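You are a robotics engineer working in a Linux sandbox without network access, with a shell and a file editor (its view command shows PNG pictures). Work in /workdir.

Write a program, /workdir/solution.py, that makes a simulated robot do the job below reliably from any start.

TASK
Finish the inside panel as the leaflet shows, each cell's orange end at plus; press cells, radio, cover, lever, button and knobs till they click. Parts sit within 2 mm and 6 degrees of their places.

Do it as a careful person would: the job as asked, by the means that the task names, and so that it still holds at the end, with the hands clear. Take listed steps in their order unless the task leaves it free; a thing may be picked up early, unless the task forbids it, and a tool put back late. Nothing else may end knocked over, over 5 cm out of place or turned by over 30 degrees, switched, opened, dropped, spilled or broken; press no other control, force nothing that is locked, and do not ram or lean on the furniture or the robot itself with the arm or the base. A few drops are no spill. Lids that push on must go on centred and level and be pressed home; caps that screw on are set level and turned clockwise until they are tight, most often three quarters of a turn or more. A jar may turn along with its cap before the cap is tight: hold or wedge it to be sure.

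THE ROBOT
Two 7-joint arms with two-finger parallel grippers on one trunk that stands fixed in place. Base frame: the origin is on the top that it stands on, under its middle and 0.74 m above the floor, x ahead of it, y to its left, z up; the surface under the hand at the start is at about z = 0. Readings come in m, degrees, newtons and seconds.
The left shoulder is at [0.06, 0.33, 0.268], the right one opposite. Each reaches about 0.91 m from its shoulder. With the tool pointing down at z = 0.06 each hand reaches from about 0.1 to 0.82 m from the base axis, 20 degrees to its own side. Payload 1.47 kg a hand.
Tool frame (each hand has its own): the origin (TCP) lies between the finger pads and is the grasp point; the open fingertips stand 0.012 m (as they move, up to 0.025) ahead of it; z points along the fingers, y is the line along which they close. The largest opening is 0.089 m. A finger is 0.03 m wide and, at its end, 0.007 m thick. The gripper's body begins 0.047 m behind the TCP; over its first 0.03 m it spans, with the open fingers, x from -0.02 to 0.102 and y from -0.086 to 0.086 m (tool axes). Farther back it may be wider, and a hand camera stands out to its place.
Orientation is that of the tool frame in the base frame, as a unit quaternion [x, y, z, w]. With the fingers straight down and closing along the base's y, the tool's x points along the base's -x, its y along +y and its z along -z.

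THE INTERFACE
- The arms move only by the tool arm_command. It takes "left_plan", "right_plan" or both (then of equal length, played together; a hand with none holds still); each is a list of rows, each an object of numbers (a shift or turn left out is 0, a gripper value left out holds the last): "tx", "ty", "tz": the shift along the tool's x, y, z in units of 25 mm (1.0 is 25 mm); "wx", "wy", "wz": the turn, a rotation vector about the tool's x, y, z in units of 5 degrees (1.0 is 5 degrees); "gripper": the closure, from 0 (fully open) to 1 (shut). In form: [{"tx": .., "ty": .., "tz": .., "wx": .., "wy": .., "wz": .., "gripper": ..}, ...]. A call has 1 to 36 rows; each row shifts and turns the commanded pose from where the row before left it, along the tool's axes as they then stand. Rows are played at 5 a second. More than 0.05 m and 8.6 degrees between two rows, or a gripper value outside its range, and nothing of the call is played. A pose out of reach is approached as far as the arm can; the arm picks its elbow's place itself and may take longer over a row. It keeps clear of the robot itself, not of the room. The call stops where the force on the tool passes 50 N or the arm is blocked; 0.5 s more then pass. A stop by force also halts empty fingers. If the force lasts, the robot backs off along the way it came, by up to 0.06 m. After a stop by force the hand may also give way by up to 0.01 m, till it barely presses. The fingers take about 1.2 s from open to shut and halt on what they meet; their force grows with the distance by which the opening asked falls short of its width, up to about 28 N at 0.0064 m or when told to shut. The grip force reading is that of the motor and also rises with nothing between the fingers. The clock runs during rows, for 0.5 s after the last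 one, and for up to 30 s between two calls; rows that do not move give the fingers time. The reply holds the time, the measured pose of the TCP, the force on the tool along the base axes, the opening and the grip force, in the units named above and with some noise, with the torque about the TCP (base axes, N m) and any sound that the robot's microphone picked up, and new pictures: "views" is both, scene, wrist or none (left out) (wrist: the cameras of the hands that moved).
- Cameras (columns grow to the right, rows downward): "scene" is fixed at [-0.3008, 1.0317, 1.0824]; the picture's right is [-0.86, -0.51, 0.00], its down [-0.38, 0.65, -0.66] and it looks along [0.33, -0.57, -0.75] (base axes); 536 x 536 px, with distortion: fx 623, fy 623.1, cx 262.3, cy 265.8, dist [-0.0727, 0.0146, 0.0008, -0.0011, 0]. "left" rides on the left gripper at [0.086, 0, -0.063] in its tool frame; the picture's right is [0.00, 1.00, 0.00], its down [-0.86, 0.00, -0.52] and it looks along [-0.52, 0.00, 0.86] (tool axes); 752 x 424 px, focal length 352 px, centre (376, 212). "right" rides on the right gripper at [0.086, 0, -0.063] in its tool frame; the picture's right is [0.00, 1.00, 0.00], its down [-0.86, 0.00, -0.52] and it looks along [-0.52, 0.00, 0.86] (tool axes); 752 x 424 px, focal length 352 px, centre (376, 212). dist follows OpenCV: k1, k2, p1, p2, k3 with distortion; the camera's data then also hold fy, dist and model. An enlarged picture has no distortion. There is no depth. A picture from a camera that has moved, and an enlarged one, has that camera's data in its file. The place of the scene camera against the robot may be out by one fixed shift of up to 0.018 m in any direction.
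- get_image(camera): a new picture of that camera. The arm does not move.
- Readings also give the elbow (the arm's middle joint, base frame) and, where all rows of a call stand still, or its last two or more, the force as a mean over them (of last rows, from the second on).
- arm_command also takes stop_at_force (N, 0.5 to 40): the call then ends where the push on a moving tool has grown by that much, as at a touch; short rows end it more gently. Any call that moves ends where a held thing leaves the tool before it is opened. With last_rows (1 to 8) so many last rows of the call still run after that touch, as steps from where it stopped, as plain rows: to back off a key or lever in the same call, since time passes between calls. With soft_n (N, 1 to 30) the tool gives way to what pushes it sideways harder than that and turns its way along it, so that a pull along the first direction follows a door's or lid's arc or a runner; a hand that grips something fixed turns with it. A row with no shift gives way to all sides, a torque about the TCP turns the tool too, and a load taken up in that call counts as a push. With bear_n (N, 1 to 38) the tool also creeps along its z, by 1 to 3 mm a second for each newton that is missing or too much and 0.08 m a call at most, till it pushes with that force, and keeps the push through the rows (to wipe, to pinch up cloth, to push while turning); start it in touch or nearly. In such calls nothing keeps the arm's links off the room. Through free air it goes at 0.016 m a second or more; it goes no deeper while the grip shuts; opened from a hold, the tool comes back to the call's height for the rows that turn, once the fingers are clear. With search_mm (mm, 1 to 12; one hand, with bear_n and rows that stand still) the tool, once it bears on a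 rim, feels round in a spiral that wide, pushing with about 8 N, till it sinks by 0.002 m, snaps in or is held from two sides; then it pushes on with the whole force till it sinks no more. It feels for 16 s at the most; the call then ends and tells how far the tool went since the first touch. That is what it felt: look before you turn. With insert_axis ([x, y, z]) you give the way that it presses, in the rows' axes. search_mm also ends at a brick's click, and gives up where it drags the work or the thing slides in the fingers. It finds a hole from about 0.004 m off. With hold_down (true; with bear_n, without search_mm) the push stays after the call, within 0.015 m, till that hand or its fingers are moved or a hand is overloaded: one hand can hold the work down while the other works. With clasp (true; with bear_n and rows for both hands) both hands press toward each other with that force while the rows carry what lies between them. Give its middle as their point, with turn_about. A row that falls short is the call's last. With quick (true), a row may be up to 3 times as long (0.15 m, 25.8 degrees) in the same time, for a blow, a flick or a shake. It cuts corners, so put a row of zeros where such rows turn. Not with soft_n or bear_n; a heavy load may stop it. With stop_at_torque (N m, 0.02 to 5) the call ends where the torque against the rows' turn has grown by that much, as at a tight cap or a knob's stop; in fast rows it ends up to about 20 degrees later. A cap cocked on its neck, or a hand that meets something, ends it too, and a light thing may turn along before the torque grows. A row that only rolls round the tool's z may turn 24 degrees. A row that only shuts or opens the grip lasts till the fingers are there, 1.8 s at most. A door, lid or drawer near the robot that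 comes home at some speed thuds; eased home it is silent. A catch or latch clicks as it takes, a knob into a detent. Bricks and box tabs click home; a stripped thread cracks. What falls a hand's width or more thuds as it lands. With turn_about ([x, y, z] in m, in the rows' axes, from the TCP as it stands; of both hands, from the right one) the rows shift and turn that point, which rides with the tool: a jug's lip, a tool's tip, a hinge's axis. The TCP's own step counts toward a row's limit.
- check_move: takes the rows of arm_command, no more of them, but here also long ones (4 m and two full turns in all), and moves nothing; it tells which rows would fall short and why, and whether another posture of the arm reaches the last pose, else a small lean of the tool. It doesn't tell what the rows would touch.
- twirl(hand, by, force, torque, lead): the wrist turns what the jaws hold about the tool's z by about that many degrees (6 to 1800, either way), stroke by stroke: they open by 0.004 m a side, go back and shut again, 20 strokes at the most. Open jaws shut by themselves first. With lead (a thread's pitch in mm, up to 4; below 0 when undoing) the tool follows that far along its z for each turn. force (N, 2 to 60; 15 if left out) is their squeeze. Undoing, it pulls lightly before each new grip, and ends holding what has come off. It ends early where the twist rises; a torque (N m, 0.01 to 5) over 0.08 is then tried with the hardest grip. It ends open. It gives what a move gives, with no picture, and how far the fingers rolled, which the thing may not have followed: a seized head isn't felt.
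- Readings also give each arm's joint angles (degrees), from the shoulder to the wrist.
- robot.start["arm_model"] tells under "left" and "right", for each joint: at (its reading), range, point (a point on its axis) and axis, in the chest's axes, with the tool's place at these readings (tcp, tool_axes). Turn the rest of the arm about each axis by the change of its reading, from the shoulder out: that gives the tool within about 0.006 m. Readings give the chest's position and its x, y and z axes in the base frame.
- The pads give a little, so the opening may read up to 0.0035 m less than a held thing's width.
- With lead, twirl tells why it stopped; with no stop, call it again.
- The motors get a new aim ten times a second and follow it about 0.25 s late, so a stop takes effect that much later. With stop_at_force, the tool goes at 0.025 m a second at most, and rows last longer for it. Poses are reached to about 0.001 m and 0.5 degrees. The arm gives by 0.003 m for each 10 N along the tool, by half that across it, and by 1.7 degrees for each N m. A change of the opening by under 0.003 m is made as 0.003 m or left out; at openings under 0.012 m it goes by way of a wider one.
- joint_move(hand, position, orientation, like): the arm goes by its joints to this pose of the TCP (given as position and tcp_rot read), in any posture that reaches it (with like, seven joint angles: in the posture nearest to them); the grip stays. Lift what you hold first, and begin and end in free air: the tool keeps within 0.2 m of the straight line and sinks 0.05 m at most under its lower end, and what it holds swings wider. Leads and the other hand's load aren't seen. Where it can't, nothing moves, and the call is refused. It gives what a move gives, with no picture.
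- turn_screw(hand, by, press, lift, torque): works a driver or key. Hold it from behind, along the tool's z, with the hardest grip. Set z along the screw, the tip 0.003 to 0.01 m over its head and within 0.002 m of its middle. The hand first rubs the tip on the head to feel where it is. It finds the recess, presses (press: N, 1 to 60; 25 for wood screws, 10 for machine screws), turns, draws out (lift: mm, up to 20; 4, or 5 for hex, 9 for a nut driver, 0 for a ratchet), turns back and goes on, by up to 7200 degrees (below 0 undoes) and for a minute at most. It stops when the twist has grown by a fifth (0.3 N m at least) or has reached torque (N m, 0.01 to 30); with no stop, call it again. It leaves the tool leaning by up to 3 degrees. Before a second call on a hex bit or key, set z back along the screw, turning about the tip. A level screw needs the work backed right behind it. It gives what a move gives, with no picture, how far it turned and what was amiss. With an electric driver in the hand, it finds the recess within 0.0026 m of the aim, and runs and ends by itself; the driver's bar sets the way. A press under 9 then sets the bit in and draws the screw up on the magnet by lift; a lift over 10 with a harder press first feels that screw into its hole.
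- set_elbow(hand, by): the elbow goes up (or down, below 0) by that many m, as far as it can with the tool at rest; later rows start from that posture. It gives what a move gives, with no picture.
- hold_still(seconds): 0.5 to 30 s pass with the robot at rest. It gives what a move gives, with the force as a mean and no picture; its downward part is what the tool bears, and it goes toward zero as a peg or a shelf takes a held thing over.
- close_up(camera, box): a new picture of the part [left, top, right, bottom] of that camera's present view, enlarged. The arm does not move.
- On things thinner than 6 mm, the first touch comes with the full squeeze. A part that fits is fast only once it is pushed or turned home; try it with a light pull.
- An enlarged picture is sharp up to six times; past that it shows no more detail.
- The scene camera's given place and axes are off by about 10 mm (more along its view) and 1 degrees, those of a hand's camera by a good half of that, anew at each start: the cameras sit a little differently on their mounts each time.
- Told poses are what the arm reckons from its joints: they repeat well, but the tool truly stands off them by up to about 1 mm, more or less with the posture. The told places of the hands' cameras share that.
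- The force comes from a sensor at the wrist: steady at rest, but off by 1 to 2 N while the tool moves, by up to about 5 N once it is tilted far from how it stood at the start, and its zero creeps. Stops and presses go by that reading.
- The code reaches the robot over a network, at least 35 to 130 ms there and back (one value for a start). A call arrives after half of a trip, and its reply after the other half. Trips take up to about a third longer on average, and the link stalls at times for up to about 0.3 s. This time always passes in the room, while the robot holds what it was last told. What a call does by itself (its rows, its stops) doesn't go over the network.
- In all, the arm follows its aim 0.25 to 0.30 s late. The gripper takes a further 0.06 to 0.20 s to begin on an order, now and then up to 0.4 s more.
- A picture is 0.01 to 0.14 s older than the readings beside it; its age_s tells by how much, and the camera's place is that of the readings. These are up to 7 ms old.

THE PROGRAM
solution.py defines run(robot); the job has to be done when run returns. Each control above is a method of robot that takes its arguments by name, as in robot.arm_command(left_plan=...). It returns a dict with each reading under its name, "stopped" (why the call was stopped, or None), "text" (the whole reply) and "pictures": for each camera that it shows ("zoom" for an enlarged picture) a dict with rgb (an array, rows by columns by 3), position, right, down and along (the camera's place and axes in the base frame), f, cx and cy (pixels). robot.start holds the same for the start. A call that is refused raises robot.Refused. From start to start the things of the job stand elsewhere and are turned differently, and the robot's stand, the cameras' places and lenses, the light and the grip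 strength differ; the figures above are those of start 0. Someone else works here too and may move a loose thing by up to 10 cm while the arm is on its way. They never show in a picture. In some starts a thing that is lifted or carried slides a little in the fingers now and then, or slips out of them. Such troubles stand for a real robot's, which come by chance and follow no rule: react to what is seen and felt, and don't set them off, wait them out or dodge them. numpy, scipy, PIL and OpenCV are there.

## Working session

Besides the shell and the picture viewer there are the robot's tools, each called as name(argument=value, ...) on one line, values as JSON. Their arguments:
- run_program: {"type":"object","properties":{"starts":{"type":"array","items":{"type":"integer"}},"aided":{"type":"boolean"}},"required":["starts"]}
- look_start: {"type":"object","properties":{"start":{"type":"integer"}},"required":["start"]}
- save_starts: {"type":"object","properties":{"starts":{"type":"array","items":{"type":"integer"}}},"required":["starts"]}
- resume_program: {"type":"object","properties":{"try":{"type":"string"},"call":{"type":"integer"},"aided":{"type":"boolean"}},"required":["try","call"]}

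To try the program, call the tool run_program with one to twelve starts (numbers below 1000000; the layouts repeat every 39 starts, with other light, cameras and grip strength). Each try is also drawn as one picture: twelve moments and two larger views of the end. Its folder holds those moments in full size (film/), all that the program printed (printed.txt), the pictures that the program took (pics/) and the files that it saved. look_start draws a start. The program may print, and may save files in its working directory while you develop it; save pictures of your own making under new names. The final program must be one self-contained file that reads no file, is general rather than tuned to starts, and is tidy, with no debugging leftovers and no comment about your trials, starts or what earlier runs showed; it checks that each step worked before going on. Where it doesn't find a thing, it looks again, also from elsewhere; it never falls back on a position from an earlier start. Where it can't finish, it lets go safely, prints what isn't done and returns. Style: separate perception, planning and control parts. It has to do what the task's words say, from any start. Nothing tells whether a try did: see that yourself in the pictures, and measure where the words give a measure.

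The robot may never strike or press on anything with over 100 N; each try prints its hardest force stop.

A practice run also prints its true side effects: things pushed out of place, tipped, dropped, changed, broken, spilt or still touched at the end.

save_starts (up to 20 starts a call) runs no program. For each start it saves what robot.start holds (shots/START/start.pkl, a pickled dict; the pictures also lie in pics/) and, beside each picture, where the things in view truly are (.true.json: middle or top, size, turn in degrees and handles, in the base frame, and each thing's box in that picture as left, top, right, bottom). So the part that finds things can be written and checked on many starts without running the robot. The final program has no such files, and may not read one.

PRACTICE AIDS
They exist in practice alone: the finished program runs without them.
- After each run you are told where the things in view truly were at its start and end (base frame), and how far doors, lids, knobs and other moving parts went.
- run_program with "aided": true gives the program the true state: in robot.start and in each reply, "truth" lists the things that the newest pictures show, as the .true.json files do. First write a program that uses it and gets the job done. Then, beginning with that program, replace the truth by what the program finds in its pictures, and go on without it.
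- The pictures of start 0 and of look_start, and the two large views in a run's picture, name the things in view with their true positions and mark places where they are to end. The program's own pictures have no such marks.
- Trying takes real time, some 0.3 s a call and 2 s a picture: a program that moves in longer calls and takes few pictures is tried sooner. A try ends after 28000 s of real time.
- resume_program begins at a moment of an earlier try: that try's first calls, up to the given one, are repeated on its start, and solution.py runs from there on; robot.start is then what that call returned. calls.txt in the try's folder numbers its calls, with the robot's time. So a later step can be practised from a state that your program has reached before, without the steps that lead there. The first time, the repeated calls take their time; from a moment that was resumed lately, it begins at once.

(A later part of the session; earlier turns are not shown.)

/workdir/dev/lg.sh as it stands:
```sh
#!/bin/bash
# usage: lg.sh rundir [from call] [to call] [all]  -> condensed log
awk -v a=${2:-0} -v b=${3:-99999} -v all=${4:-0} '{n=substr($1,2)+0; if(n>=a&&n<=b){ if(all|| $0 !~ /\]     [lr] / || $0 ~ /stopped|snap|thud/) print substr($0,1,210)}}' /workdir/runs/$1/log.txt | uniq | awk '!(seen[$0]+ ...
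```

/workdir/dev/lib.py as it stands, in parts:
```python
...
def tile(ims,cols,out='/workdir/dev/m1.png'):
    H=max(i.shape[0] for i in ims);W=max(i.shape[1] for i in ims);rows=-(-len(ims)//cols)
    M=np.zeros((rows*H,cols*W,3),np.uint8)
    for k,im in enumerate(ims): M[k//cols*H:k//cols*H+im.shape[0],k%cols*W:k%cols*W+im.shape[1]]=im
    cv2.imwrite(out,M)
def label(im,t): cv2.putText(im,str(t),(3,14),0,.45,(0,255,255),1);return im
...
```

```bash
cd /workdir && cat src/b4_world.py src/c2_chart.py; grep -n SURVEY runs/038_start252/log.txt | cut -c1-900
```

```text
# ======================================================================================
# Models: what is known of the table
# ======================================================================================

@dataclass(eq=False)
class Thing:
    shape: Shape
    pose: np.ndarray
    kind: Kind = None
    seat: np.ndarray = None     # its pose in the housing, once it is home
    leaning: bool = False
    proud: bool = False         # in its socket, but still to be pressed

    @property
    def middle(self):
        return carry(self.pose, self.shape.middle)

    @property
    def solids(self):
        """What it takes up; the housing's pocket is free."""
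        return (POCKET_WALLS if self.shape is HOUSING else self.shape).solids

    @property
    def corners(self):
        return carry(self.pose, self.shape.corners)


class Patch(Thing):
    """Something on the table that isn't yet known: its size, and the share of it that has each hue."""

    def __init__(self, T, size, hues):
        super().__init__(Shape([slab(*size, 0, 32)], spacing=10), T)
        self.size, self.hues = np.sort(size), hues
        self.suspect = None     # the kind of part that it is thought to be
        self.stray = False      # whether that part has fallen or been moved, so that it may lie anyhow
        self.looks = []         # the directions from which it has been looked at
        self.toward = np.zeros(2)       # the line along which to look next
        self.views = []

    @classmethod
    def of(cls, kind, T, level=0.0):
        """The patch that a part at this pose would make."""
        place, size, angle = cv2.minAreaRect(carry(T, kind.shape.corners)[:, :2].astype(np.float32))
        patch = cls(shift(*place, level) @ turn(Z, angle), np.maximum(size, 25), {})
        patch.suspect = kind
        return patch

    def play(self, kind):
        """How far from its middle that of a part of this kind may lie."""
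        return 10 + abs(kind.shape.radius - norm(self.size) / 2)

    def misfit(self, kind):
        """How unlikely it is to be a part of this kind; below 0 where it is thought to be one."""
        size = np.sort(kind.shape.high - kind.shape.low)[1:]
        unlike = 1.5 if not self.hues else norm(np.log((self.size + 4) / (size + 4))) * 3 + sum(
            abs(min(share * 4, 1) - (hue == kind.hue)) for hue, share in self.hues.items())
        return unlike if not self.suspect else min(unlike, 4) / 4 - 1.1 if kind is self.suspect else 9.0


@dataclass(eq=False)
class Load:
    """A part in the fingers, with its pose in the tool's frame."""
    kind: Kind
    in_tool: np.ndarray
    width: float
    sound: bool = True          # whether it is still held by the faces by which it was taken


class World:
    def __init__(self, start):
        chest = pose(np.array(start['chest position']) * 1000, np.array(start['chest axes']).T)
        self.arms = {hand: Arm(start['arm_model'][hand], chest) for hand in ('left', 'right')}
        self.things = [Thing(MAST, np.eye(4))] + [Thing(ARM_FOOT, shift(*arm.foot)) for arm in self.arms.values()]
        self.table = None
        self.postures, self.gaps, self.loads = {}, {}, {hand: None for hand in self.arms}

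    def besides(self, *things):
        return [thing for thing in self.things if thing not in things]

    def with_shape(self, shape):
        return next((thing for thing in self.things if thing.shape is shape), None)

    @property
    def housing(self):
        return self.with_shape(HOUSING)

    @property
    def patches(self):
        return [thing for thing in self.things if isinstance(thing, Patch)]

    @property
    def furniture(self):
        return [thing for thing in self.besides(*self.patches) if not thing.kind]

    @property
    def bounds(self):
        """The room behind the robot and past the table, which is not charted and so not entered."""
        far = 660 if self.table is None else max(660, self.table[:, 0].max())
        return [Thing(BEHIND, np.eye(4)), Thing(BEYOND, shift(far))]

    def stands_in(self, hand, posture, slack):
        return np.abs(self.postures[hand] - posture).max() < slack

    def loose(self, *kinds):
        return [thing for thing in self.things if thing.kind in kinds and thing.seat is None]

    def home(self, *kinds):
        return [thing for thing in self.things if thing.kind in kinds and thing.seat is not None]

    def unfinished(self, kind):
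        """How many seats of the kind are not yet properly filled."""
        return len(kind.seats) - sum(not thing.proud for thing in self.home(kind))

    def free_seats(self, kind):
        return [seat for seat in kind.seats if all(apart(seat, thing.seat)[0] > 8 for thing in self.home(kind))]

    def level_at(self, places):
        """Height at each place (x, y) of the broad surface there, on which a part can lie."""
        plates = [thing for thing in self.things if thing.shape in (*BOARDS, FIXTURE)] + self.home(CARRIER, COVER)
        solids = [(thing.solids[0], thing) for thing in plates]
        solids += [(solid, thing) for thing in self.things if thing.shape is HOUSING for solid in thing.solids]
        return np.max([solid.roof(thing.pose, places) for solid, thing in solids], axis=0, initial=0)

    def ground_under(self, points, slack=1.5):
        """Heights of the known things under each point, and at four places just beside it: (5, n)."""
        places = points[:, :2] + np.r_[[(0, 0)], circle(2 * slack, 4)][:, None]
        near = [thing for thing in self.besides(*self.patches) if thing.shape not in (MAST, ARM_FOOT, EASEL)
                and norm(points - thing.middle).min() < thing.shape.radius + 40]
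        return np.max([np.zeros(places.shape[:2])] + [solid.roof(thing.pose, places) for thing in near
                                                      for solid in thing.solids], axis=0)

    def mark(self, kind, T):
        """Notes a place where a part has to be looked at again."""
        self.things.append(Patch.of(kind, T, self.level_at(carry(T, [kind.shape.middle])[:, :2]).item()))
        return self.things[-1]

    def lose(self, kind, T):
        """Notes where a part was last known to be."""
        self.mark(kind, T).stray = True

    def strays(self, kind):
        return [patch for patch in self.patches if patch.stray and patch.suspect is kind]

    def inside_table(self, places):
        """How far each place lies from the table's edge."""
        return np.array([cv2.pointPolygonTest(self.table.astype(np.float32), place[:2].tolist(), True)
                         for place in places])

    def place_housing(self, T):
        """Moves the housing with all that is fixed to it."""
        for thing in [self.housing, self.with_shape(FIXTURE)] + self.home(*STEPS):
            thing.pose = T if thing.seat is None else T @ thing.seat
# ======================================================================================
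# Perception: a chart of the table, the furniture on it and the patches that may be parts
# ======================================================================================

MAT_COLOUR = np.array([74, 111, 144])
MAT_SPREAD, BOARD_SPREAD = np.array([0.13, 0.07, 0.5]), np.array([0.2, 0.16, 0.7])


def find_mount(views, gaps):
    """The camera's true pose on its hand, from pictures of the fingers at several gaps."""
    sights = [(view.placed(CAMERA), finger_shape(round(gap, 1), True)) for view, gap in zip(views, gaps)]
    fit = max((fit_shape(sights, CAMERA @ shift(0, y, z) @ inverse(CAMERA), (7, 7, 10, 0.7, 0.7, 0.7), CAMERA, 9, 150)
               for y in (-6, 6) for z in (-15, 0, 15)), key=lambda fit: fit.support)
    fit = fit_shape(sights, fit.pose, (2, 2, 2, 0.6, 0.6, 0.6), fit.pose @ CAMERA, 1.5)
    return inverse(fit.pose) @ CAMERA, fit.support


def find_gains(views):
    """The gains that rid a camera of its colour cast, judged by the mat; None if too little of that is seen."""
    places, samples = lattice((100, -350, 0), (450, 350, 0), 10), []
    for view in views:
        pixels = view.project(places)
        samples += list(view.sample(view.rgb, pixels)[view.holds(pixels) & ~view.blocked(places)])
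    if len(samples) < len(places) / 2:
        return None
    gains = MAT_COLOUR / np.maximum(np.median(samples, axis=0), 1)
    return gains / np.cbrt(gains.prod())


def unlike(view, ground, spread):
    """How far each pixel's colour is from that of the ground around it; under 1 it counts as ground."""
    if ground.sum() < 200:
        return np.full(ground.shape, 9.0)
    colour, ground = view.colour[::4, ::4], ground[::4, ::4]
    usual = background = np.median(colour[ground], axis=0)
    for tolerance in (2.2, 1.0):
        weight = (ground & (norm((colour - background) / spread) < tolerance))[..., None]
        sums = cv2.GaussianBlur(np.dstack([colour * weight, weight]).astype(np.float32), (0, 0), 8 * view.focal / FOCAL)
        background = (sums[..., :3] + 0.002 * usual) / (sums[..., 3:] + 0.002)
    return norm((view.colour - cv2.resize(background, view.size)) / spread)


def foreign(view, furniture):
    """For each pixel: 0 where it looks like the mat or a board, 1 where it doesn't, NaN where neither is to be seen."""
    placed = [(thing.shape, thing.pose) for thing in furniture]
    boards = view.cover([item for item in placed if item[0] in BOARDS], 3)
    free = ~view.cover([item for item in placed if item[0] not in BOARDS] + view.blockers, 3)
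    blue = view.colour[..., 0] > 0.35
    away = unlike(view, free & blue & ~boards, MAT_SPREAD)
    away = np.where(boards, np.minimum(away, unlike(view, free & boards & ~blue, BOARD_SPREAD)), away)
    return np.where(free, np.clip(away - 0.6, 0, 1), np.nan).astype(np.float32)


class Chart:
    """The table from above as some views show it, leaving out what the given things explain."""
    PITCH, CORNER, SIZE = 2.0, np.array([-200, -960]), (510, 960)

    def __init__(self, views, things, level=8.0):
        places = np.stack(np.indices(self.SIZE), axis=-1) * self.PITCH + self.CORNER
        places = np.dstack([places, np.full(self.SIZE, level)])
        self.seen, self.strange = np.zeros(self.SIZE), np.zeros(self.SIZE)
        self.hues = {hue: np.zeros(self.SIZE) for hue in HUES}
        for view in views:
            pixels = view.project(places)
            strange = view.sample(foreign(view, things), pixels)
            weight = (np.isfinite(strange) & view.holds(pixels, 2)) * unit(view.eye - places)[..., 2] ** 4
            strange = np.nan_to_num(strange) * weight
            self.seen += weight
            self.strange += strange
            for hue, total in self.hues.items():
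                total += HUES[hue](view.sample(view.colour, pixels)) * strange
        self.share = self.strange / np.maximum(self.seen, 1e-6)
        self.bare = (self.seen > 0) & (self.share < 0.3)

    def place(self, cells):
        return np.asarray(cells) * self.PITCH + self.CORNER

    def inside(self, outline):
        cells = ((outline - self.CORNER) / self.PITCH).round().astype(np.int32)
        return cv2.fillConvexPoly(np.zeros(self.SIZE, np.uint8), cv2.convexHull(cells[:, ::-1].copy()), 1) > 0

    def table(self):
        """The outline of the mat."""
        regions, _ = ndimage.label(ndimage.binary_opening(self.bare, iterations=4))
        areas = np.bincount(regions.ravel())[1:]
        places = self.place(np.argwhere(np.isin(regions, 1 + np.flatnonzero(areas > 0.1 * areas.max()))))
        return places[ConvexHull(places).vertices]

    def patches(self, table, keen=False):
        """What may be parts; when keen, fainter and smaller spots count too."""
        strange = (self.share > (0.3 if keen else 0.55)) & ndimage.binary_erosion(self.inside(table), iterations=3)
        strange = ndimage.binary_opening(ndimage.binary_closing(strange), np.ones((2, 2) if keen else (3, 3)))
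        regions, count = ndimage.label(strange)
        found = []
        for region in (regions == k for k in range(1, count + 1)):
            if region.sum() * self.PITCH ** 2 > (60 if keen else 110):
                place, size, angle = cv2.minAreaRect(self.place(np.argwhere(region)).astype(np.float32))
                hues = {hue: total[region].sum() / self.strange[region].sum() for hue, total in self.hues.items()}
                if min(size) > 7 or cv2.pointPolygonTest(table.astype(np.float32), place, True) > 20:
                    found.append(Patch(shift(*place) @ turn(Z, angle), size, hues))
        return found


def best_rectangle(evidence, size, rim=12):
    """Where on the chart a rectangle with evidence inside and none around it lies best."""
    small = cv2.resize(evidence.astype(np.float32), None, fx=0.5, fy=0.5, interpolation=cv2.INTER_AREA)
    pitch, best = 2 * Chart.PITCH, (-np.inf, None)
    half = int(norm(np.add(size, 2 * rim)) / 2 / pitch) + 1
    grid = np.stack(np.mgrid[-half:half + 1, -half:half + 1], axis=-1) * pitch
    for angle in range(-90, 90, 3):
        beyond = (np.abs(grid @ turn(Z, angle)[:2, :2]) - np.divide(size, 2)).max(axis=-1)
        inner, ring = beyond < 0, (beyond >= 0) & (beyond < rim)
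        border = inner & (beyond > -rim)
        scores = cv2.filter2D(small, -1, inner / inner.sum() + 0.5 * (border / border.sum() - ring / ring.sum()),
                              borderType=cv2.BORDER_CONSTANT)
        cell = np.unravel_index(scores.argmax(), scores.shape)
        if scores[cell] > best[0]:
            best = scores[cell], shift(*(np.multiply(cell, pitch) + Chart.PITCH / 2 + Chart.CORNER)) @ turn(Z, angle)
    return best


def find_furniture(views, known):
    """The table's outline, and those of the easel, the fixture and the two boards that are newly found."""
    chart = Chart(views, known, level=5)
    table = chart.table()
    evidence = np.where(chart.inside(table), np.where(chart.seen > 0, 2 * chart.share - 1, 0), -0.2)
    things = []
    for shape, height in ((EASEL, 0), (FIXTURE, HOUSING_TOP), (PARTS_BOARD, 0), (CELL_BOARD, 0)):
        if any(thing.shape is shape for thing in known):
            continue
        score, T = best_rectangle(evidence, (shape.high - shape.low)[:2])
        fits = []
        for angle in (0, 180):
            start = T @ turn(Z, angle) @ shift(*-shape.middle[:2], height)
            if shape is not EASEL or start[0, 0] > 0:
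                sights = [(view, HOUSING if shape is FIXTURE else shape) for view in views]
                fits.append(fit_shape(sights, start, (6, 6, 0, 0, 0, 2), reach=10))
        fit = max(fits, key=lambda fit: fit.support)
        if score > 0.8:
            things += [Thing(shape, fit.pose)] + [Thing(HOUSING, fit.pose)] * (shape is FIXTURE)
            evidence[chart.inside(carry(fit.pose, shape.corners)[:, :2])] = -1
    return table, things
26:[35 44.4] SURVEY 14s [('EASEL', [548.0, 160.0]), ('FIXTURE', [221.0, 202.0]), ('HOUSING', [221.0, 202.0]), ('PARTS_BOARD', [133.0, 518.0]), ('CELL_BOARD', [111.0, -50.0])] [([77.0, 216.0], [36.0, 38.0]), ([105.0, -28.0], [16.0, 50.0]), ([105.0, 22.0], [16.0, 50.0]), ([108.0, -76.0], [16.0, 48.0]), ([112.0, -122.0], [16.0, 48.0]), ([159.0, 698.0], [42.0, 95.0]), ([142.0, 219.0], [28.0, 34.0]), ([222.0, -309.0], [73.0, 107.0]), ([321.0, -137.0], [71.0, 100.0]), ([302.0, -2.0], [28.0, 30.0]), ([386.0, 383.0], [28.0, 30.0]), ([408.0, 540.0], [24.0, 24.0]), ([483.0, 385.0], [6.0, 14.0])]
296:[258 578.3] SURVEY 7s [('EASEL', [548.0, 160.0]), ('FIXTURE', [220.0, 199.0]), ('HOUSING', [220.0, 199.0]), ('PARTS_BOARD', [132.0, 518.0]), ('CELL_BOARD', [110.0, -50.0])] [([77.0, 215.0], [38.0, 38.0]), ([159.0, 699.0], [46.0, 94.0]), ([140.0, 218.0], [28.0, 36.0]), ([185.0, 400.0], [4.0, 30.0]), ([223.0, -293.0], [91.0, 152.0]), ([386.0, 384.0], [28.0, 28.0]), ([408.0, 541.0], [24.0, 26.0])]
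387:[335 1011.2] SURVEY 7s [('EASEL', [548.0, 160.0]), ('FIXTURE', [220.0, 199.0]), ('HOUSING', [220.0, 199.0]), ('PARTS_BOARD', [132.0, 518.0]), ('CELL_BOARD', [110.0, -49.0])] [([13.0, 62.0], [15.0, 40.0]), ([77.0, 215.0], [42.0, 42.0]), ([66.0, 503.0], [66.0, 222.0]), ([102.0, 26.0], [50.0, 84.0]), ([70.0, -24.0], [4.0, 12.0]), ([85.0, -107.0], [58.0, 134.0]), ([98.0, 633.0], [2.0, 36.0]), ([161.0, 700.0], [52.0, 100.0]), ([134.0, 631.0], [2.0, 28.0]), ([139.0, 218.0], [30.0, 40.0]), ([171.0, 403.0], [10.0, 70.0]), ([147.0, -63.0], [6.0, 74.0]), ([150.0, -115.0], [4.0, 22.0]), ([207.0, 525.0], [47.0, 222.0]), ([223.0, -293.0], [94.0, 154.0]), ([387.0, 384.0], [30.0, 32.0]), ([408.0, 540.0], [26.0, 29.0]), ([490.0, 386.0], [12.0, 36.0]), ([628.0, 398.0], [8.0, 24.0])]
```

```bash
cd /workdir && dev/lg.sh 038_start252 356 480 | grep -v plan_look | cut -c1-190; python3 - <<'E'
exec(open('dev/lib.py').read())
d='runs/038_start252/'
ims=[label(cv2.imread(d+n+'.jpg'),n) for n in ('v0224_sea0_cell','v0224_sea1_cell','v0229_sea1_cell')]
ims=[cv2.resize(i,(int(424*i.shape[1]/i.shape[0]),424)) for i in ims]
tile(ims,3)
E
```

```text
[356 1145.3]   recognise 16s [12.8 62. ] [14.8 40.4] ['spindle', 'cell', 'thumb knob', 'button', 'privacy knob', 'cassette', 'lever', 'cover'] -> None
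[356 1145.3]   search 26s [12.8 62.   0. ] [14.8 40.4] cell -> None
[358 1176.7]   recognise 3s [147.  -63.1] [ 6.1 74.4] ['spindle', 'cell'] -> None
[360 1184.0]   recognise 17s [490. 386.] [12. 36.] ['spindle', 'button', 'cell', 'thumb knob', 'privacy knob', 'cassette', 'lever'] -> None
[360 1184.0]   search 34s [490. 386.   0.] [12. 36.] cell -> None
[362 1215.5]   recognise 8s [407.7 540.2] [25.6 28.8] ['thumb knob', 'button', 'privacy knob'] -> ('button', 0.89, False, array([407.4, 540.4,   7.3]), 0, None)
[364 1226.5]   recognise 9s [387. 384.] [30. 32.] ['thumb knob', 'button', 'cassette'] -> ('thumb knob', 0.86, False, array([387.7, 382.6,  13. ]), 0, None)
[367 1241.8]   recognise 3s [628. 398.] [ 8. 24.] ['spindle', 'button'] -> None
[370 1250.2]   recognise 20s [147.  -63.1] [ 6.1 74.4] ['spindle', 'cell', 'lever', 'thumb knob', 'button', 'privacy knob', 'cassette'] -> None
[370 1250.2]   search 14s [147.  -63.1   0. ] [ 6.1 74.4] cell -> None
[372 1284.6]   recognise 12s [139. 218.] [30. 40.] ['privacy knob', 'thumb knob', 'cassette'] -> ('privacy knob', 0.91, False, array([142.1, 213.8,  13. ]), 0, None)
[375 1302.1]   recognise 18s [628. 398.] [ 8. 24.] ['spindle', 'button', 'thumb knob', 'cell', 'privacy knob', 'cassette', 'lever'] -> None
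[375 1302.1]   search 16s [628. 398.   0.] [ 8. 24.] cell -> None
[378 1338.0]   recognise 21s [147.  -63.1] [ 6.1 74.4] ['spindle', 'cell', 'lever', 'thumb knob', 'button', 'privacy knob', 'cassette'] -> None
[378 1338.0]   search 38s [147.  -63.1   0. ] [ 6.1 74.4] cell -> None
[379 1338.0]   recognise 2s [ 150. -115.] [ 4. 22.] ['spindle'] -> None
[382 1376.0]   recognise 18s [628. 398.] [ 8. 24.] ['spindle', 'button', 'thumb knob', 'cell', 'privacy knob', 'cassette', 'lever'] -> None
[382 1376.0]   search 39s [628. 398.   0.] [ 8. 24.] cell -> None
[384 1408.7]   recognise 2s [ 98. 633.] [ 2. 36.] ['spindle'] -> None
[387 1416.2]   recognise 7s [102.1  26.4] [50.1 84. ] ['cover', 'lever'] -> None
[390 1429.0]   recognise 2s [134. 631.] [ 2. 28.] ['spindle'] -> None
[393 1437.2]   recognise 15s [ 150. -115.] [ 4. 22.] ['spindle', 'button', 'thumb knob', 'cell', 'privacy knob', 'cassette'] -> None
[393 1437.2]   search 14s [ 150. -115.    0.] [ 4. 22.] cell -> None
[396 1472.7]   recognise 8s [161.2 699.8] [51.8 99.8] ['cover', 'lever'] -> ('lever', 0.84, False, array([162. , 694.9,   9.8]), 20, None)
[398 1483.1]   recognise 11s [ 98. 633.] [ 2. 36.] ['spindle', 'cell', 'button', 'thumb knob', 'privacy knob'] -> None
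[398 1483.1]   search 15s [ 98. 633.   0.] [ 2. 36.] cell -> None
[401 1516.7]   recognise 24s [102.1  26.4] [50.1 84. ] ['cover', 'lever', 'cassette', 'thumb knob', 'button', 'cell', 'privacy knob'] -> None
[404 1546.3]   recognise 12s [134. 631.] [ 2. 28.] ['spindle', 'button', 'cell', 'thumb knob', 'privacy knob'] -> None
[404 1546.3]   search 15s [134. 631.   0.] [ 2. 28.] cell -> None
[407 1580.2]   recognise 16s [ 150. -115.] [ 4. 22.] ['spindle', 'button', 'thumb knob', 'cell', 'privacy knob', 'cassette'] -> None
[407 1580.2]   search 39s [ 150. -115.    0.] [ 4. 22.] cell -> None
[408 1580.2]   recognise 8s [ 70. -24.] [ 4. 12.] ['spindle', 'button', 'thumb knob'] -> None
[411 1624.5]   recognise 11s [ 98. 633.] [ 2. 36.] ['spindle', 'cell', 'button', 'thumb knob', 'privacy knob'] -> None
[411 1624.5]   search 38s [ 98. 633.   0.] [ 2. 36.] cell -> None
[414 1659.4]   recognise 24s [102.1  26.4] [50.1 84. ] ['cover', 'lever', 'cassette', 'thumb knob', 'button', 'cell', 'privacy knob'] -> None
[416 1685.9]   recognise 8s [  85.1 -106.7] [ 58.4 133.7] ['cover', 'lever'] -> None
[419 1701.1]   recognise 11s [134. 631.] [ 2. 28.] ['spindle', 'button', 'cell', 'thumb knob', 'privacy knob'] -> None
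[419 1701.1]   search 37s [134. 631.   0.] [ 2. 28.] cell -> None
[422 1736.0]   recognise 19s [ 70. -24.] [ 4. 12.] ['spindle', 'button', 'thumb knob', 'privacy knob', 'cell', 'cassette', 'lever'] -> None
[425 1758.5]   recognise 13s [  85.1 -106.7] [ 58.4 133.7] ['cover', 'lever', 'cassette'] -> None
[429 1777.9]   recognise 8s [207.  525.1] [ 47. 222.] ['cover', 'lever'] -> None
[432 1790.7]   recognise 17s [ 70. -24.] [ 4. 12.] ['spindle', 'button', 'thumb knob', 'privacy knob', 'cell', 'cassette', 'lever'] -> None
[434 1810.5]   recognise 4s [ 223. -293.] [ 94. 154.] ['cover'] -> ('cover', 0.92, False, array([ 217.8, -306.6,    8.5]), 1, None)
[434 1810.5]   recognise 4s [ 223. -293.] [ 94. 154.] ['cover'] -> None
[437 1822.8]   recognise 11s [  85.1 -106.7] [ 58.4 133.7] ['cover', 'lever', 'cassette'] -> None
[440 1838.7]   recognise 25s [207.  525.1] [ 47. 222.] ['cover', 'lever', 'cassette', 'thumb knob', 'cell'] -> None
[442 1867.0]   recognise 8s [ 65.9 502.5] [ 66.1 222.5] ['cover', 'lever'] -> None
[444 1878.7]   recognise 26s [207.  525.1] [ 47. 222.] ['cover', 'lever', 'cassette', 'thumb knob', 'cell'] -> None
[446 1907.1]   recognise 15s [ 65.9 502.5] [ 66.1 222.5] ['cover', 'lever', 'cassette'] -> None
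[448 1927.3]   recognise 15s [ 65.9 502.5] [ 66.1 222.5] ['cover', 'lever', 'cassette'] -> None
[450 1946.0]   recognise 2s [171. 403.] [10. 70.] ['spindle'] -> None
[450 1946.0]   search 16s [171. 403.   0.] [10. 70.] spindle -> None
[454 1970.6]   recognise 2s [171. 403.] [10. 70.] ['spindle'] -> ('spindle', 0.64, False, array([173.1, 364.1,  17. ]), 90, None)
[454 1970.6]   plan_take 1s right cost 12.9 tilt 11 w 14.3 open 28 short 0.0 grip [   4.3    0.    24.2 -179.3   -0.    15.7]
[462 1990.2]   confirm cell None 0.25 False
[462 1990.2] PRINT Trying again: the cell is not where it was.
[462 1990.2] ADVANCE cell
[463 1990.2]   look round True [([179.0, 216.0], [25.0, 50.0])]
[469 1999.9]   search 19s [178.8 215.8  13. ] [25.  50.1] cell -> None
[474 2030.6]   search 60s [178.8 215.8  13. ] [25.  50.1] cell -> None
[474 2030.6] PRINT Stopped, as the cell is nowhere to be seen. Not fitted: cell, cover, cassette, spindle, lever, button, privacy knob, thumb knob.
[476 2066.9] PRINT end clock 2066.9 cpu 1709 wall 3308
```

View /workdir/dev/m1.png

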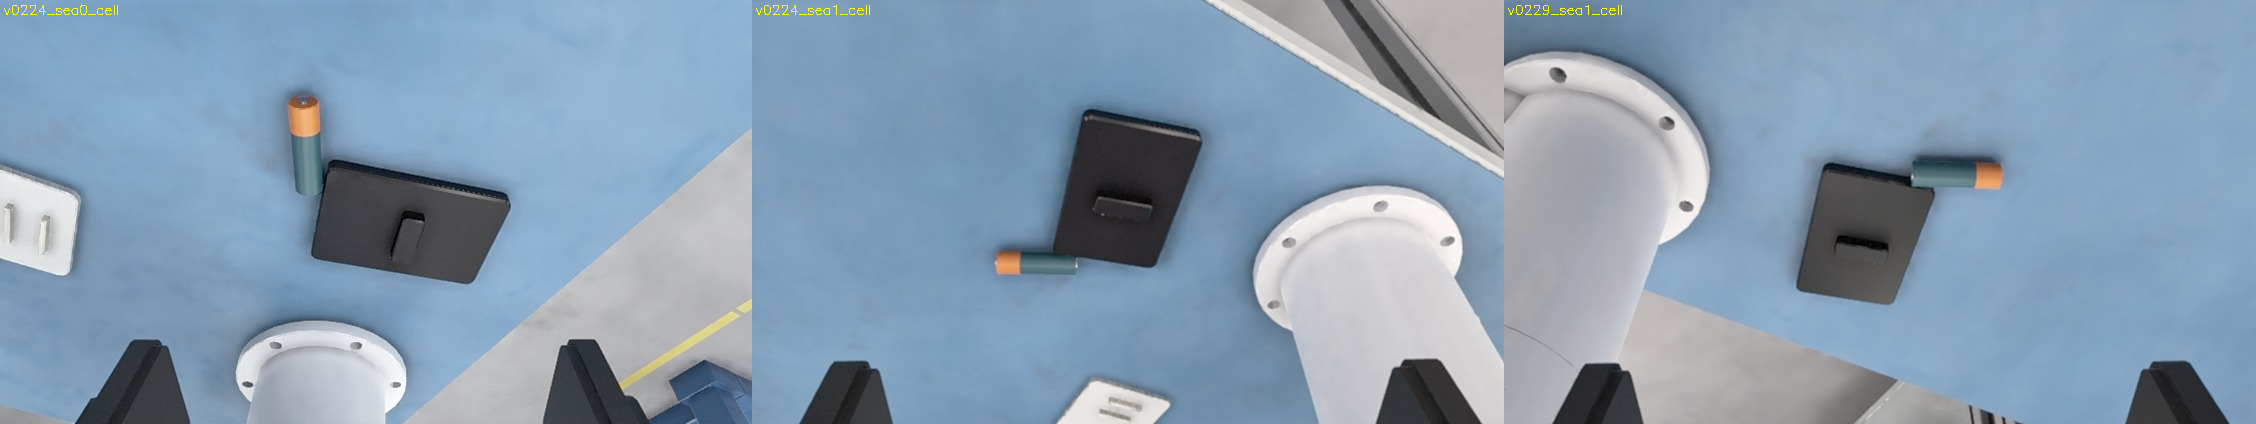

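```bash
cd /workdir && grep -n "ADVANCE lever" runs/038_start264/log.txt | head -3; dev/lg.sh 038_start264 325 366 1 | grep -v "joint_move" | cut -c1-230 | head -50; cat src/d3_moves.py
```

```text
360:[300 565.7] ADVANCE lever
373:[310 617.9] ADVANCE lever
403:[336 688.5] ADVANCE lever
[328 642.7]   search 17s [ 46.2 213.8   0. ] [80.7 89.1] lever -> (0.78, array([ 48. , 216. ,   9.8]), 20, None)
[328 642.7]   plan_take 24s left cost 35.0 tilt 10 w 35.0 open 49 short 0.0 grip [  -0.   -51.4   49.   110.4 -110.4   29.6]
[328 642.7]   plan_drag 4s [ 48.  216.    9.8] ('right cost 3.1 tilt 15 w 0.0 open 0 short 0.0 grip [  -0.2    0.4   25.2   45.2 -168.8  -22.2]', array([ 64. , 212. ,  30.1]), array([ 64.7, -26.8,   0. ]))
[329 674.9]     r grip 1.00 p [-21.2 175.3 269. ] e [-0.1  0.3 -0.3] gap 0.0 F [ 0.2 -0.3  0. ]   
[333 680.0]     r rows5  p [ 65.9 209.1  69.2] e [ 0.2  0.1 -0.6] gap 0.0 F [ 0.  -0.2  0.1]   
[334 682.6]     r rows13 stop_at_force=3 p [ 64.  211.9  59.4] e [0. 0. 0.] gap 0.0 F [ 0.1 -0.8  0.8] stopped in row 10   
[335 686.5]     r rows16 stop_at_force=15 p [129.6 185.   58.3] e [ 1.1 -0.4  0.3] gap 0.0 F [ 0.  -0.2  0.1]   
[336 688.5]     r rows7  p [138.  171.7 116.2] e [ 1.8 -0.4  0.3] gap 0.0 F [ 0.3 -0.3  0. ]   
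[336 688.5] ADVANCE lever
[337 688.5]   look round False [([56.0, 229.0], [53.0, 87.0])]
[337 688.5]   plan_look 1s right cost 5.3 tilt 10 w 88.8 open 89 short 0.0 grip [  93.1  164.3  165.1 -151.1   87.3   13.2]
[338 691.7]     r grip 0.00 p [137.8 171.8 115.9] e [ 1.6 -0.3 -0. ] gap 88.8 F [ 0.2 -0.3  0. ]   
[341 699.1]   look round True [([56.0, 229.0], [53.0, 87.0])]
[342 699.1]   plan_look 1s left cost 7.4 tilt 5 w 88.8 open 89 short 0.0 grip [ -11.7  190.3  269.3   45.3 -169.2    2. ]
[343 703.2]     l grip 0.00 p [105.  831.1 365.7] e [ 0.9 -0.1 -0.5] gap 88.8 F [-0.1 -1.5  0.1]   
[349 716.4]   search 15s [ 55.6 229.2   0. ] [52.9 86.5] lever -> (0.78, array([ 47.8, 216.2,   9.7]), 20, None)
[349 716.4]   plan_take 22s left cost 34.2 tilt 10 w 35.0 open 49 short 0.0 grip [  -0.   -51.4   49.   110.4 -110.4   29.6]
[349 716.4]   plan_drag 3s [ 47.8 216.2   9.7] ('left cost 4.5 tilt 30 w 0.0 open 0 short 0.0 grip [ -0.   -6.1  24.5  -0.  173.9  46.6]', array([ 63.8, 212.2,  29.6]), array([ 64.7, -26.8,   0. ]))
[350 748.6]     l grip 1.00 p [-11.9 190.3 269. ] e [-0.2 -0.  -0.3] gap 0.0 F [-0.3 -0.7  0.3]   
[355 754.4]     l rows5  p [ 63.4 198.8  67.4] e [-0.4  0.2  0.3] gap 0.0 F [-0.3 -1.1 -0.1]   
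[356 757.3]     l rows13 stop_at_force=3 p [ 63.3 205.1  55.3] e [0. 0. 0.] gap 0.0 F [-0.3 -1.4  0.8] stopped in row 11   
[357 761.0]     l rows15 stop_at_force=15 p [128.4 178.5  53.9] e [ 0.4 -0.6 -0.1] gap 0.0 F [-0.3 -1.3  0.5]   
[358 763.1]     l rows7  p [128.2 148.7 106.1] e [ 0.3 -0.3  0.1] gap 0.0 F [-0.9 -1.3  0. ]   
[358 763.1] ADVANCE lever
[359 763.1]   look round False [([56.0, 230.0], [45.0, 98.0])]
[359 763.1]   plan_look 1s left cost 5.1 tilt 5 w 88.8 open 89 short 0.0 grip [  55.8  152.2  269.3  124.7 -124.7    5.4]
[360 766.2]     l grip 0.00 p [128.2 148.8 106. ] e [ 0.3 -0.2  0. ] gap 88.8 F [-0.7 -1.4  0.3]   
[363 770.1]   look round True [([56.0, 230.0], [45.0, 98.0])]
[364 770.1]   plan_look 1s left cost 9.6 tilt 10 w 88.8 open 89 short 0.0 grip [ 196.4  229.9  240.5 -179.3    0.    15.7]
[366 773.2]   search 17s [ 55.8 229.9   0. ] [44.9 98.4] lever -> (0.82, array([ 50.7, 215.9,   9.7]), 20, None)
[366 773.2]   plan_take 25s None
# ======================================================================================
# Planning: which hand takes a part, how, and whether it passes it to the other
# ======================================================================================

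APPROACH, LIFT, HOVER = 60.0, 55.0, 30.0
EXCHANGE_COST = 7.0


@dataclass(eq=False)
class Stand:
    """One hand at the part: where the part is, and the arm's posture before it goes straight there."""
    hand: str
    grip: Grip
    part: np.ndarray
    opened: float
    before: np.ndarray = None
    rest: np.ndarray = None     # the posture of the other arm meanwhile
    cost: float = 0.0
    short: float = 0.0          # how far above its seat the fingers have to let the part go
    rise: float = LIFT          # how much of a lift goes straight up; the rest goes back along the fingers

    @property
    def tool(self):
        return self.part @ self.grip.tool

    def lift(self, tool):
        """The poses through which the part is lifted."""
        raised = shift(z=self.rise) @ tool
        return [raised, raised @ shift(z=self.rise - LIFT)]


class Planner:
    def __init__(self, world):
        self.world = world
        self.refused = []       # (hand, tool pose) that turned out not to work

    def rests(self, hand):
        """Postures in which an idle arm is out of the way, the usual one first."""
        swing = SIDE[hand] * self.world.arms[hand].sense
        return np.array([[swing * out, -8, 0, 108, 0, 64, 0] for out in (85, 35, 105)], float)

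    def on_tool(self, hand, gap=None):
        load = self.world.loads[hand]
        balls = hand_balls(self.world.gaps[hand] if gap is None else gap)
        return np.r_[balls, load_balls(load.kind, load.in_tool)] if load else balls

    def space(self, hand, others=None, gap=None):
        """The room of an arm while the other stands as it does, or in one of the given postures."""
        other = OTHER[hand]
        others = self.world.postures[other][None] if others is None else others
        return Space(self.world.arms[hand], self.on_tool(hand, gap), self.world.things + self.world.bounds,
                     self.world.arms[other].balls(others, self.on_tool(other)))

    def plan_way(self, hand, goal, trail):
        """The postures on the way to a goal, or None. A load is carried low and well within the table."""
        def toll(places):
            if not self.world.loads[hand]:
                return np.zeros(len(places))
            return (np.maximum(0, places[:, 2] - 130) + np.maximum(0, 200 - self.world.inside_table(places))) / 2
        return self.space(hand).route(self.world.postures[hand], goal, trail, toll)

    def allowed(self, hand, tool):
        return not any(hand == whose and all(np.less(apart(tool, bad), (12, 10))) for whose, bad in self.refused)

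    def reachable(self, hand, stands, way, aloft=False):
        """Those of the stands that the arm can take up along way(stand), its last pose coming first."""
        foot = self.world.arms[hand].foot
        stands = [stand for stand in stands
                  if norm(stand.tool[:2, 3] - foot[:2]) < 900 and self.allowed(hand, stand.tool)]
        if not stands:
            return []
        rests = self.rests(OTHER[hand])
        space = self.space(hand, rests, max(stand.opened for stand in stands))
        upheaval = 0.5 + (6 if self.world.loads[hand] else 0.5) * space.crowds(self.world.postures[hand])
        elsewhere = [not self.world.stands_in(OTHER[hand], rest, 8) for rest in rests]
        bother = np.arange(len(rests)) / 4 + upheaval * elsewhere
        found = zip(stands, *space.stands([way(stand) for stand in stands], aloft, bother))
        done = [replace(stand, hand=hand, before=path[-1], rest=rests[rest], cost=stand.cost + cost)
                for stand, path, cost, rest in found if cost < np.inf]
        return sorted(done, key=lambda stand: stand.cost)

    def take_options(self, thing, grips):
        """The grips whose fingertips have room at the part as it lies, as stands, the most promising first."""
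        relief = Relief(self.world.besides(thing), finger_room=1)
        tools = thing.pose @ np.array([grip.tool for grip in grips])
        tilts = tilt_of(-tools[:, :3, 2])
        usable = (tilts < 65) & relief.may_admit(tools, np.array([grip.width for grip in grips]))
        by_a_foot = any(norm(thing.middle - arm.foot) < 150 for arm in self.world.arms.values())
        rise = LIFT if not by_a_foot else 15 if thing.kind in (CELL, SPINDLE) else 5
        stands = [Stand('', grips[k], thing.pose, 0.0, rise=rise,
                        cost=grips[k].cost + tilts[k] / 20 + (tilts[k] / 45) ** 4) for k in np.flatnonzero(usable)]
        return relief, sorted(stands, key=lambda stand: stand.cost)

    def takes(self, relief, options, hands, wanted=lambda stand: True, batch=16):
        """Yields lists of stands in which the hands can take the part, one stand for each way of turning the tool."""
        seen, found = set(), []
        for stand in options:
            key = (stand.grip.tool[:3, :3] * 5).round().astype(int).tobytes()
            if key in seen:
                continue
            width = stand.grip.width
            by = next((by for by in (14, 9, 5) if relief.admits(stand.tool, width, wider(width, by), APPROACH)), 0)
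            if by and wanted(stand):
                seen.add(key)
                found.append(replace(stand, opened=wider(width, by), cost=stand.cost + 6 / by))
            if len(found) == batch:
                yield [taken for hand in hands for taken in self.reachable(hand, found, self.way_to_take)]
                found = []
        yield [taken for hand in hands for taken in self.reachable(hand, found, self.way_to_take)]

    @staticmethod
    def way_to_take(stand):
        return [stand.tool, *stand.lift(stand.tool), stand.tool @ shift(z=-APPROACH)]

    def put_options(self, kind, seat, grips):
        """For each grip the stands in which the fingertips have room when the part is about to go home."""
        relief = Relief(self.world.things, finger_room=0)
        held, widths = np.array([grip.tool for grip in grips]), np.array([grip.width for grip in grips])
        options = {}
        for part in seat @ kind.turns[::3 if kind is BUTTON else 1]:
            tools = shift(z=kind.loose[-1]) @ part @ held
            tilts = tilt_of(-tools[:, :3, 2])
            for k in np.flatnonzero((tilts < 47) & relief.may_admit(tools, widths)):
                cost = grips[k].cost + tilts[k] / 7 + (tilts[k] / 33) ** 4
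                options.setdefault(grips[k], []).append(Stand('', grips[k], part, wider(widths[k], 4), cost=cost))
        return relief, options

    @staticmethod
    def lowest(kind, relief, stand):
        """The stand with the lowest height at which the hand has room to let the part go, or None."""
        for short in kind.loose:
            if relief.admits(shift(z=short) @ stand.tool, stand.grip.width, stand.opened, 30):
                return replace(stand, short=short, cost=stand.cost + (short - kind.loose[0]) / 2)
        return None

    def puts(self, kind, relief, stands, hand):
        stands = [stand for stand in (self.lowest(kind, relief, stand) for stand in stands) if stand]
        return self.reachable(hand, stands,
                              lambda stand: [shift(z=z) @ stand.tool for z in (stand.short, kind.lead + HOVER)])

    def best_puts(self, kind, relief, options, hand, count=10):
        """The best stands at the seat for one hand, with grips that differ."""
        stands = sorted(itertools.chain(*options.values()), key=lambda stand: stand.cost)
        found = {}
        for k in range(0, min(len(stands), 480), 60):
            for stand in self.puts(kind, relief, stands[k:k + 60], hand):
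                found.setdefault(stand.grip, stand)
            if len(found) >= count:
                break
        return sorted(found.values(), key=lambda stand: stand.cost)[:3 * count]

    def plan_take(self, thing, seat):
        """The stand in which to take a part so that it can reach its seat, or None."""
        kind, grips = thing.kind, grips_of(thing.kind)
        relief, options = self.take_options(thing, grips)
        at_seat, put_options = self.put_options(kind, seat, grips)
        best = None
        direct = sorted((stand for stand in options if stand.grip in put_options),
                        key=lambda stand: stand.cost + min(put.cost for put in put_options[stand.grip]))
        for takes in itertools.islice(self.takes(relief, direct, OTHER, lambda stand: any(
                self.lowest(kind, at_seat, put) for put in put_options[stand.grip])), 8):
            for hand in OTHER:
                mine = {take.grip: take for take in takes if take.hand == hand}
                for put in self.puts(kind, at_seat, [put for grip in mine for put in put_options[grip]], hand):
                    cost = mine[put.grip].cost + put.cost
                    if not best or cost < best.cost:
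                        best = replace(mine[put.grip], cost=cost)
            if best:
                break
        if best and best.cost < 2 * grips[0].cost + EXCHANGE_COST + 4:
            return best
        for hand in OTHER:
            for put in self.best_puts(kind, at_seat, put_options, OTHER[hand])[:12]:
                worth = [stand for stand in options if not best or stand.cost + put.cost + EXCHANGE_COST < best.cost]
                for takes in itertools.islice(self.takes(relief, worth[:1500], [hand],
                                                         lambda stand: side_by_side(stand.grip, put.grip)), 4):
                    cost = takes[0].cost + put.cost + EXCHANGE_COST if takes else np.inf
                    if cost < (best.cost if best else np.inf):
                        best = replace(takes[0], cost=cost)
                    if takes:
                        break
        anyhow = (takes for offset in (0, 5, -5)
                  for takes in self.takes(*self.take_options(thing, grips_of(kind, offset)), OTHER) if takes)
        return best or min(next(anyhow, []), key=lambda stand: stand.cost, default=None)

    def plan_put(self, hand, seat):
        """The stand in which this hand brings its load to the seat, or None."""
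        load = self.world.loads[hand]
        grip = Grip(inverse(load.in_tool), load.width)
        relief, options = self.put_options(load.kind, seat, [grip])
        return next(iter(self.puts(load.kind, relief, options.get(grip, []), hand)), None)

    def plan_exchange(self, hand, seat):
        """Two stands, the giver's and the taker's, that bring the load nearer to its seat; or None."""
        load, other = self.world.loads[hand], OTHER[hand]
        giving, grips = Grip(inverse(load.in_tool), load.width), grips_of(load.kind)
        relief, options = self.put_options(load.kind, seat, grips)
        beside = {grip: options[grip] for grip in list(options)[:600] if side_by_side(giving, grip)}
        puts = self.best_puts(load.kind, relief, beside, other)[:6]
        return next(filter(None, (self.meeting(hand, giving, put.grip) for put in puts)), None)

    def meeting(self, hand, giving, taking):
        """Where in the air two hands can hold a part together."""
        other, random = OTHER[hand], np.random.default_rng(len(self.refused))
        parts = np.tile(np.eye(4), (6000, 1, 1))
        parts[:, :3, :3] = Rotation.random(len(parts), random_state=random).as_matrix()
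        parts[:, :3, 3] = random.uniform((200, -200, 130), (360, 200, 300), (len(parts), 3))
        ease = sum((parts @ grip.tool)[:, :3, 2] @ (0.3, -0.8 * SIDE[whose], -1)
                   for whose, grip in ((hand, giving), (other, taking)))
        parts = parts[np.argsort(-ease)[:150]]
        paths, costs = {}, parts[:, 2, 3] / 100
        for whose, grip in ((hand, giving), (other, taking)):
            space = self.space(whose, self.rests(OTHER[whose])[:1], wider(grip.width, 10))
            ways = [[part @ grip.tool, part @ grip.tool @ shift(z=-APPROACH)] for part in parts]
            paths[whose], cost, _ = space.stands(ways, hand_too=True)
            costs = costs + np.where([self.allowed(whose, way[0]) for way in ways], cost, np.inf)
        for k in np.argsort(costs)[:np.isfinite(costs).sum()]:
            balls = [self.world.arms[whose].balls(paths[whose][k][:1], hand_balls(FULL_GAP)) for whose in (hand, other)]
            if all(ball_gap(centres[:, links < 7], radii[links < 7], *rest[:2]) > 40
                   for (centres, radii, links), rest in (balls, balls[::-1])):
                return (Stand(hand, giving, parts[k], wider(giving.width, 8), paths[hand][k][0], self.rests(other)[0]),
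                        Stand(other, taking, parts[k], wider(taking.width, 8), paths[other][k][1]))
        return None

    def plan_set_down(self, hand):
        """The stand in which to lay the load on a free place of the mat that both hands reach well, or None."""
        load = self.world.loads[hand]
        kind, grip = load.kind, Grip(inverse(load.in_tool), load.width)
        relief, opened = Relief(self.world.things, finger_room=3), wider(load.width, 8)
        room = ndimage.distance_transform_edt(relief.heights[::5, ::5] == 0) * 5
        places = lattice((100, -450, 0), (520, 450, 0), 30)
        places = places[self.world.inside_table(places) > 90]

        def unease(place):
            crowding = max(0, kind.shape.radius + 60 - room[tuple(relief.cell(place) // 5)])
            return crowding * 10 + sum(abs(norm(place - arm.foot) - 420) for arm in self.world.arms.values())

        stands = []
        for place, rest, spin in itertools.product(sorted(places, key=unease)[:12:4], resting_poses(kind), kind.turns):
            tilt = tilt_of(-(rest @ spin @ grip.tool)[:3, 2])
            cost = unease(place) / 100 + tilt / 15 + tilt_of(rest[:3, 2]) / 90
            stands += [Stand('', grip, shift(*place) @ turn(Z, yaw) @ rest @ spin, opened, cost=cost)
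                       for yaw in range(0, 360, 45) if tilt < 65]
        for short in (0, 3, 8, 15):
            fitting = (replace(stand, short=short) for stand in sorted(stands, key=lambda stand: stand.cost)
                       if relief.admits(shift(z=short) @ stand.tool, load.width, opened))
            if found := self.reachable(hand, list(itertools.islice(fitting, 120)), lambda stand: [
                    stand.tool, stand.tool @ shift(z=-APPROACH), shift(z=LIFT) @ stand.tool]):
                return found[0]
        return None

    def handiest(self, stands, way, aloft=False):
        """The stand that either hand takes up most easily from where it is, or None."""
        found = [stand for hand in OTHER if not self.world.loads[hand]
                 for stand in self.reachable(hand, stands, way, aloft)]
        return min(found, default=None, key=lambda stand: stand.cost + norm(
            (stand.before - self.world.postures[stand.hand]) * JOINT_WEIGHTS) / 80)

    def plan_press(self, thing):
        """The stand in which the shut fingertips, or an edge of them, rest on a part that is home; or None."""
        relief = Relief(self.world.besides(thing), finger_room=0)
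        under = carry(thing.pose, lattice((-4, -4, 0), (4, 4, 0), 1))[:, :2]
        top = max(solid.roof(thing.pose, under).max() for solid in thing.shape.solids)
        over = pose(np.r_[thing.pose[:2, 3], top], self.world.housing.pose[:3, :3])
        # Tips that lie along a cell would slide off it.
        skews = (0, 20, -20) if thing.kind is CELL else (0, 30, -30, 60, -60, 90)
        hover = shift(z=thing.kind.loose[-1] + HOVER)
        for leans in ((0,), (10, -10), (20, -20), (32, -32)):
            stands = [Stand('', fingertips(across + skew, lean), over, 0.0, cost=abs(skew) / 45)
                      for across in (90, -90) for skew in skews for lean in leans]
            stands = [stand for stand in stands if relief.admits(shift(z=1) @ stand.tool, 0, 0)] or stands
            if found := self.handiest(stands, lambda stand: [stand.tool, hover @ stand.tool]):
                return found
        return None

    def ways_out(self, thing, relief):
        """Level shifts along which a part can slide to a freer place, the best first."""
        points, world = carry(thing.pose, thing.kind.probes), self.world
        around = points[::5, None] + at_height(np.r_[circle(20, 8), circle(50, 8)], 0)
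        posts = np.array([np.zeros(3)] + [arm.foot for arm in world.arms.values()])

        def caught(points):
            return (relief.over(relief.heights, points) < -2).mean()

        def unease(move):
            place = thing.middle + move
            return (4 * caught(around + move) + np.maximum(0, 240 - norm(place - posts)).sum() / 100
                    + max(0, 90 - world.inside_table([place])[0]) / 50 + norm(move) / 400)

        moves = [move for way in (6, 12, 22, 40, 70) for move in at_height(circle(2 * way, 16), 0)
                 if max(caught(points + step) for step in np.linspace(0, move, 12)) < caught(points) + 0.01]
        return sorted((move for move in moves if unease(move) < unease(np.zeros(3)) - 0.05), key=unease)

    def plan_drag(self, thing):
        """A stand with the fingertips on a hemmed-in part and the shift that draws it into the open; or None."""
        relief = Relief(self.world.besides(thing), finger_room=1)
        spots = thing.middle + lattice((-48, -48, 0), (48, 48, 0), 4)
        tops = np.max([solid.roof(thing.pose, spots[:, :2] + np.r_[[(0, 0)], circle(7, 8)][:, None])
                       for solid in thing.solids], axis=0)
        spots[:, 2] = tops[0]
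        spots = spots[(np.ptp(tops, axis=0) < 3.5) & (tops[0] > 0)]
        tilts = [(0, 0)] + [tilt for angle in (15, -15, 30, -30) for tilt in ((angle, 0), (0, angle))]
        for move in self.ways_out(thing, relief)[:12]:
            ahead = thing.middle + unit(move) * thing.shape.radius / 3
            leading = spots[np.argsort(norm((spots - ahead)[:, :2]))[:25:12]]
            stands = [Stand('', fingertips(heading, *tilt), shift(*spot), 0.0, cost=norm(tilt) / 10 + k)
                      for k, spot in enumerate(leading) for heading in range(0, 360, 30) for tilt in tilts]
            stands = [stand for stand in stands
                      if all(relief.admits(shift(*share * move) @ stand.tool, 0, 0) for share in (0, 0.5, 1))]
            if found := self.handiest(stands, lambda stand: [
                    stand.tool, shift(*move) @ stand.tool, stand.tool @ shift(z=-APPROACH)]):
                return found, move
        return None

    def in_sight(self, patch, eye):
        """Whether nothing known stands between a camera and the patch."""
        points = np.r_[patch.corners[patch.corners[:, 2] > 0], [patch.middle]]
        return not any(thing.shape.hides(carry(inverse(thing.pose), points), carry(inverse(thing.pose), eye), -8).any()
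                       for thing in self.world.things if thing.shape in (MAST, ARM_FOOT, EASEL)
                       and thing.shape.distance(carry(inverse(thing.pose), points)).min() > 8)

    def plan_look(self, patch):
        """A stand with a slanting view of the patch, from another side than before; or None."""
        stands = []
        for heading, lean, distance in itertools.product(range(0, 360, 30), (5, -10, 20), (260, 360)):
            tool = shift(*patch.middle) @ turn(Z, heading) @ DOWN @ turn(Y, lean) @ shift(*-carry(CAMERA, distance * Z))
            eye = carry(tool, CAMERA[:3, 3])
            side = unit((eye - patch.middle)[:2])
            cost = sum(10 * max(0, side @ look) for look in patch.looks) - 14 * abs(side @ patch.toward)
            if self.in_sight(patch, eye):
                stands.append(Stand('', Grip(tool, FULL_GAP), np.eye(4), FULL_GAP,
                                    cost=cost + abs(lean - 5) / 10 + distance / 70))
        return self.handiest(stands, lambda stand: [stand.tool], aloft=True)

    def plan_overview(self, hand, bearing):
        """The stand from which a hand's camera looks down on a sector of the table, or None."""
        over = shift(*self.world.arms[hand].foot) @ turn(Z, bearing * SIDE[hand]) @ shift(420, 0, 440)
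        tool = over @ turn(Y, 13) @ turn(Z, -90) @ turn(X, 180) @ inverse(CAMERA)
        stand = Stand(hand, Grip(tool, FULL_GAP), np.eye(4), FULL_GAP)
        return next(iter(self.reachable(hand, [stand], lambda stand: [tool], aloft=True)), None)
```

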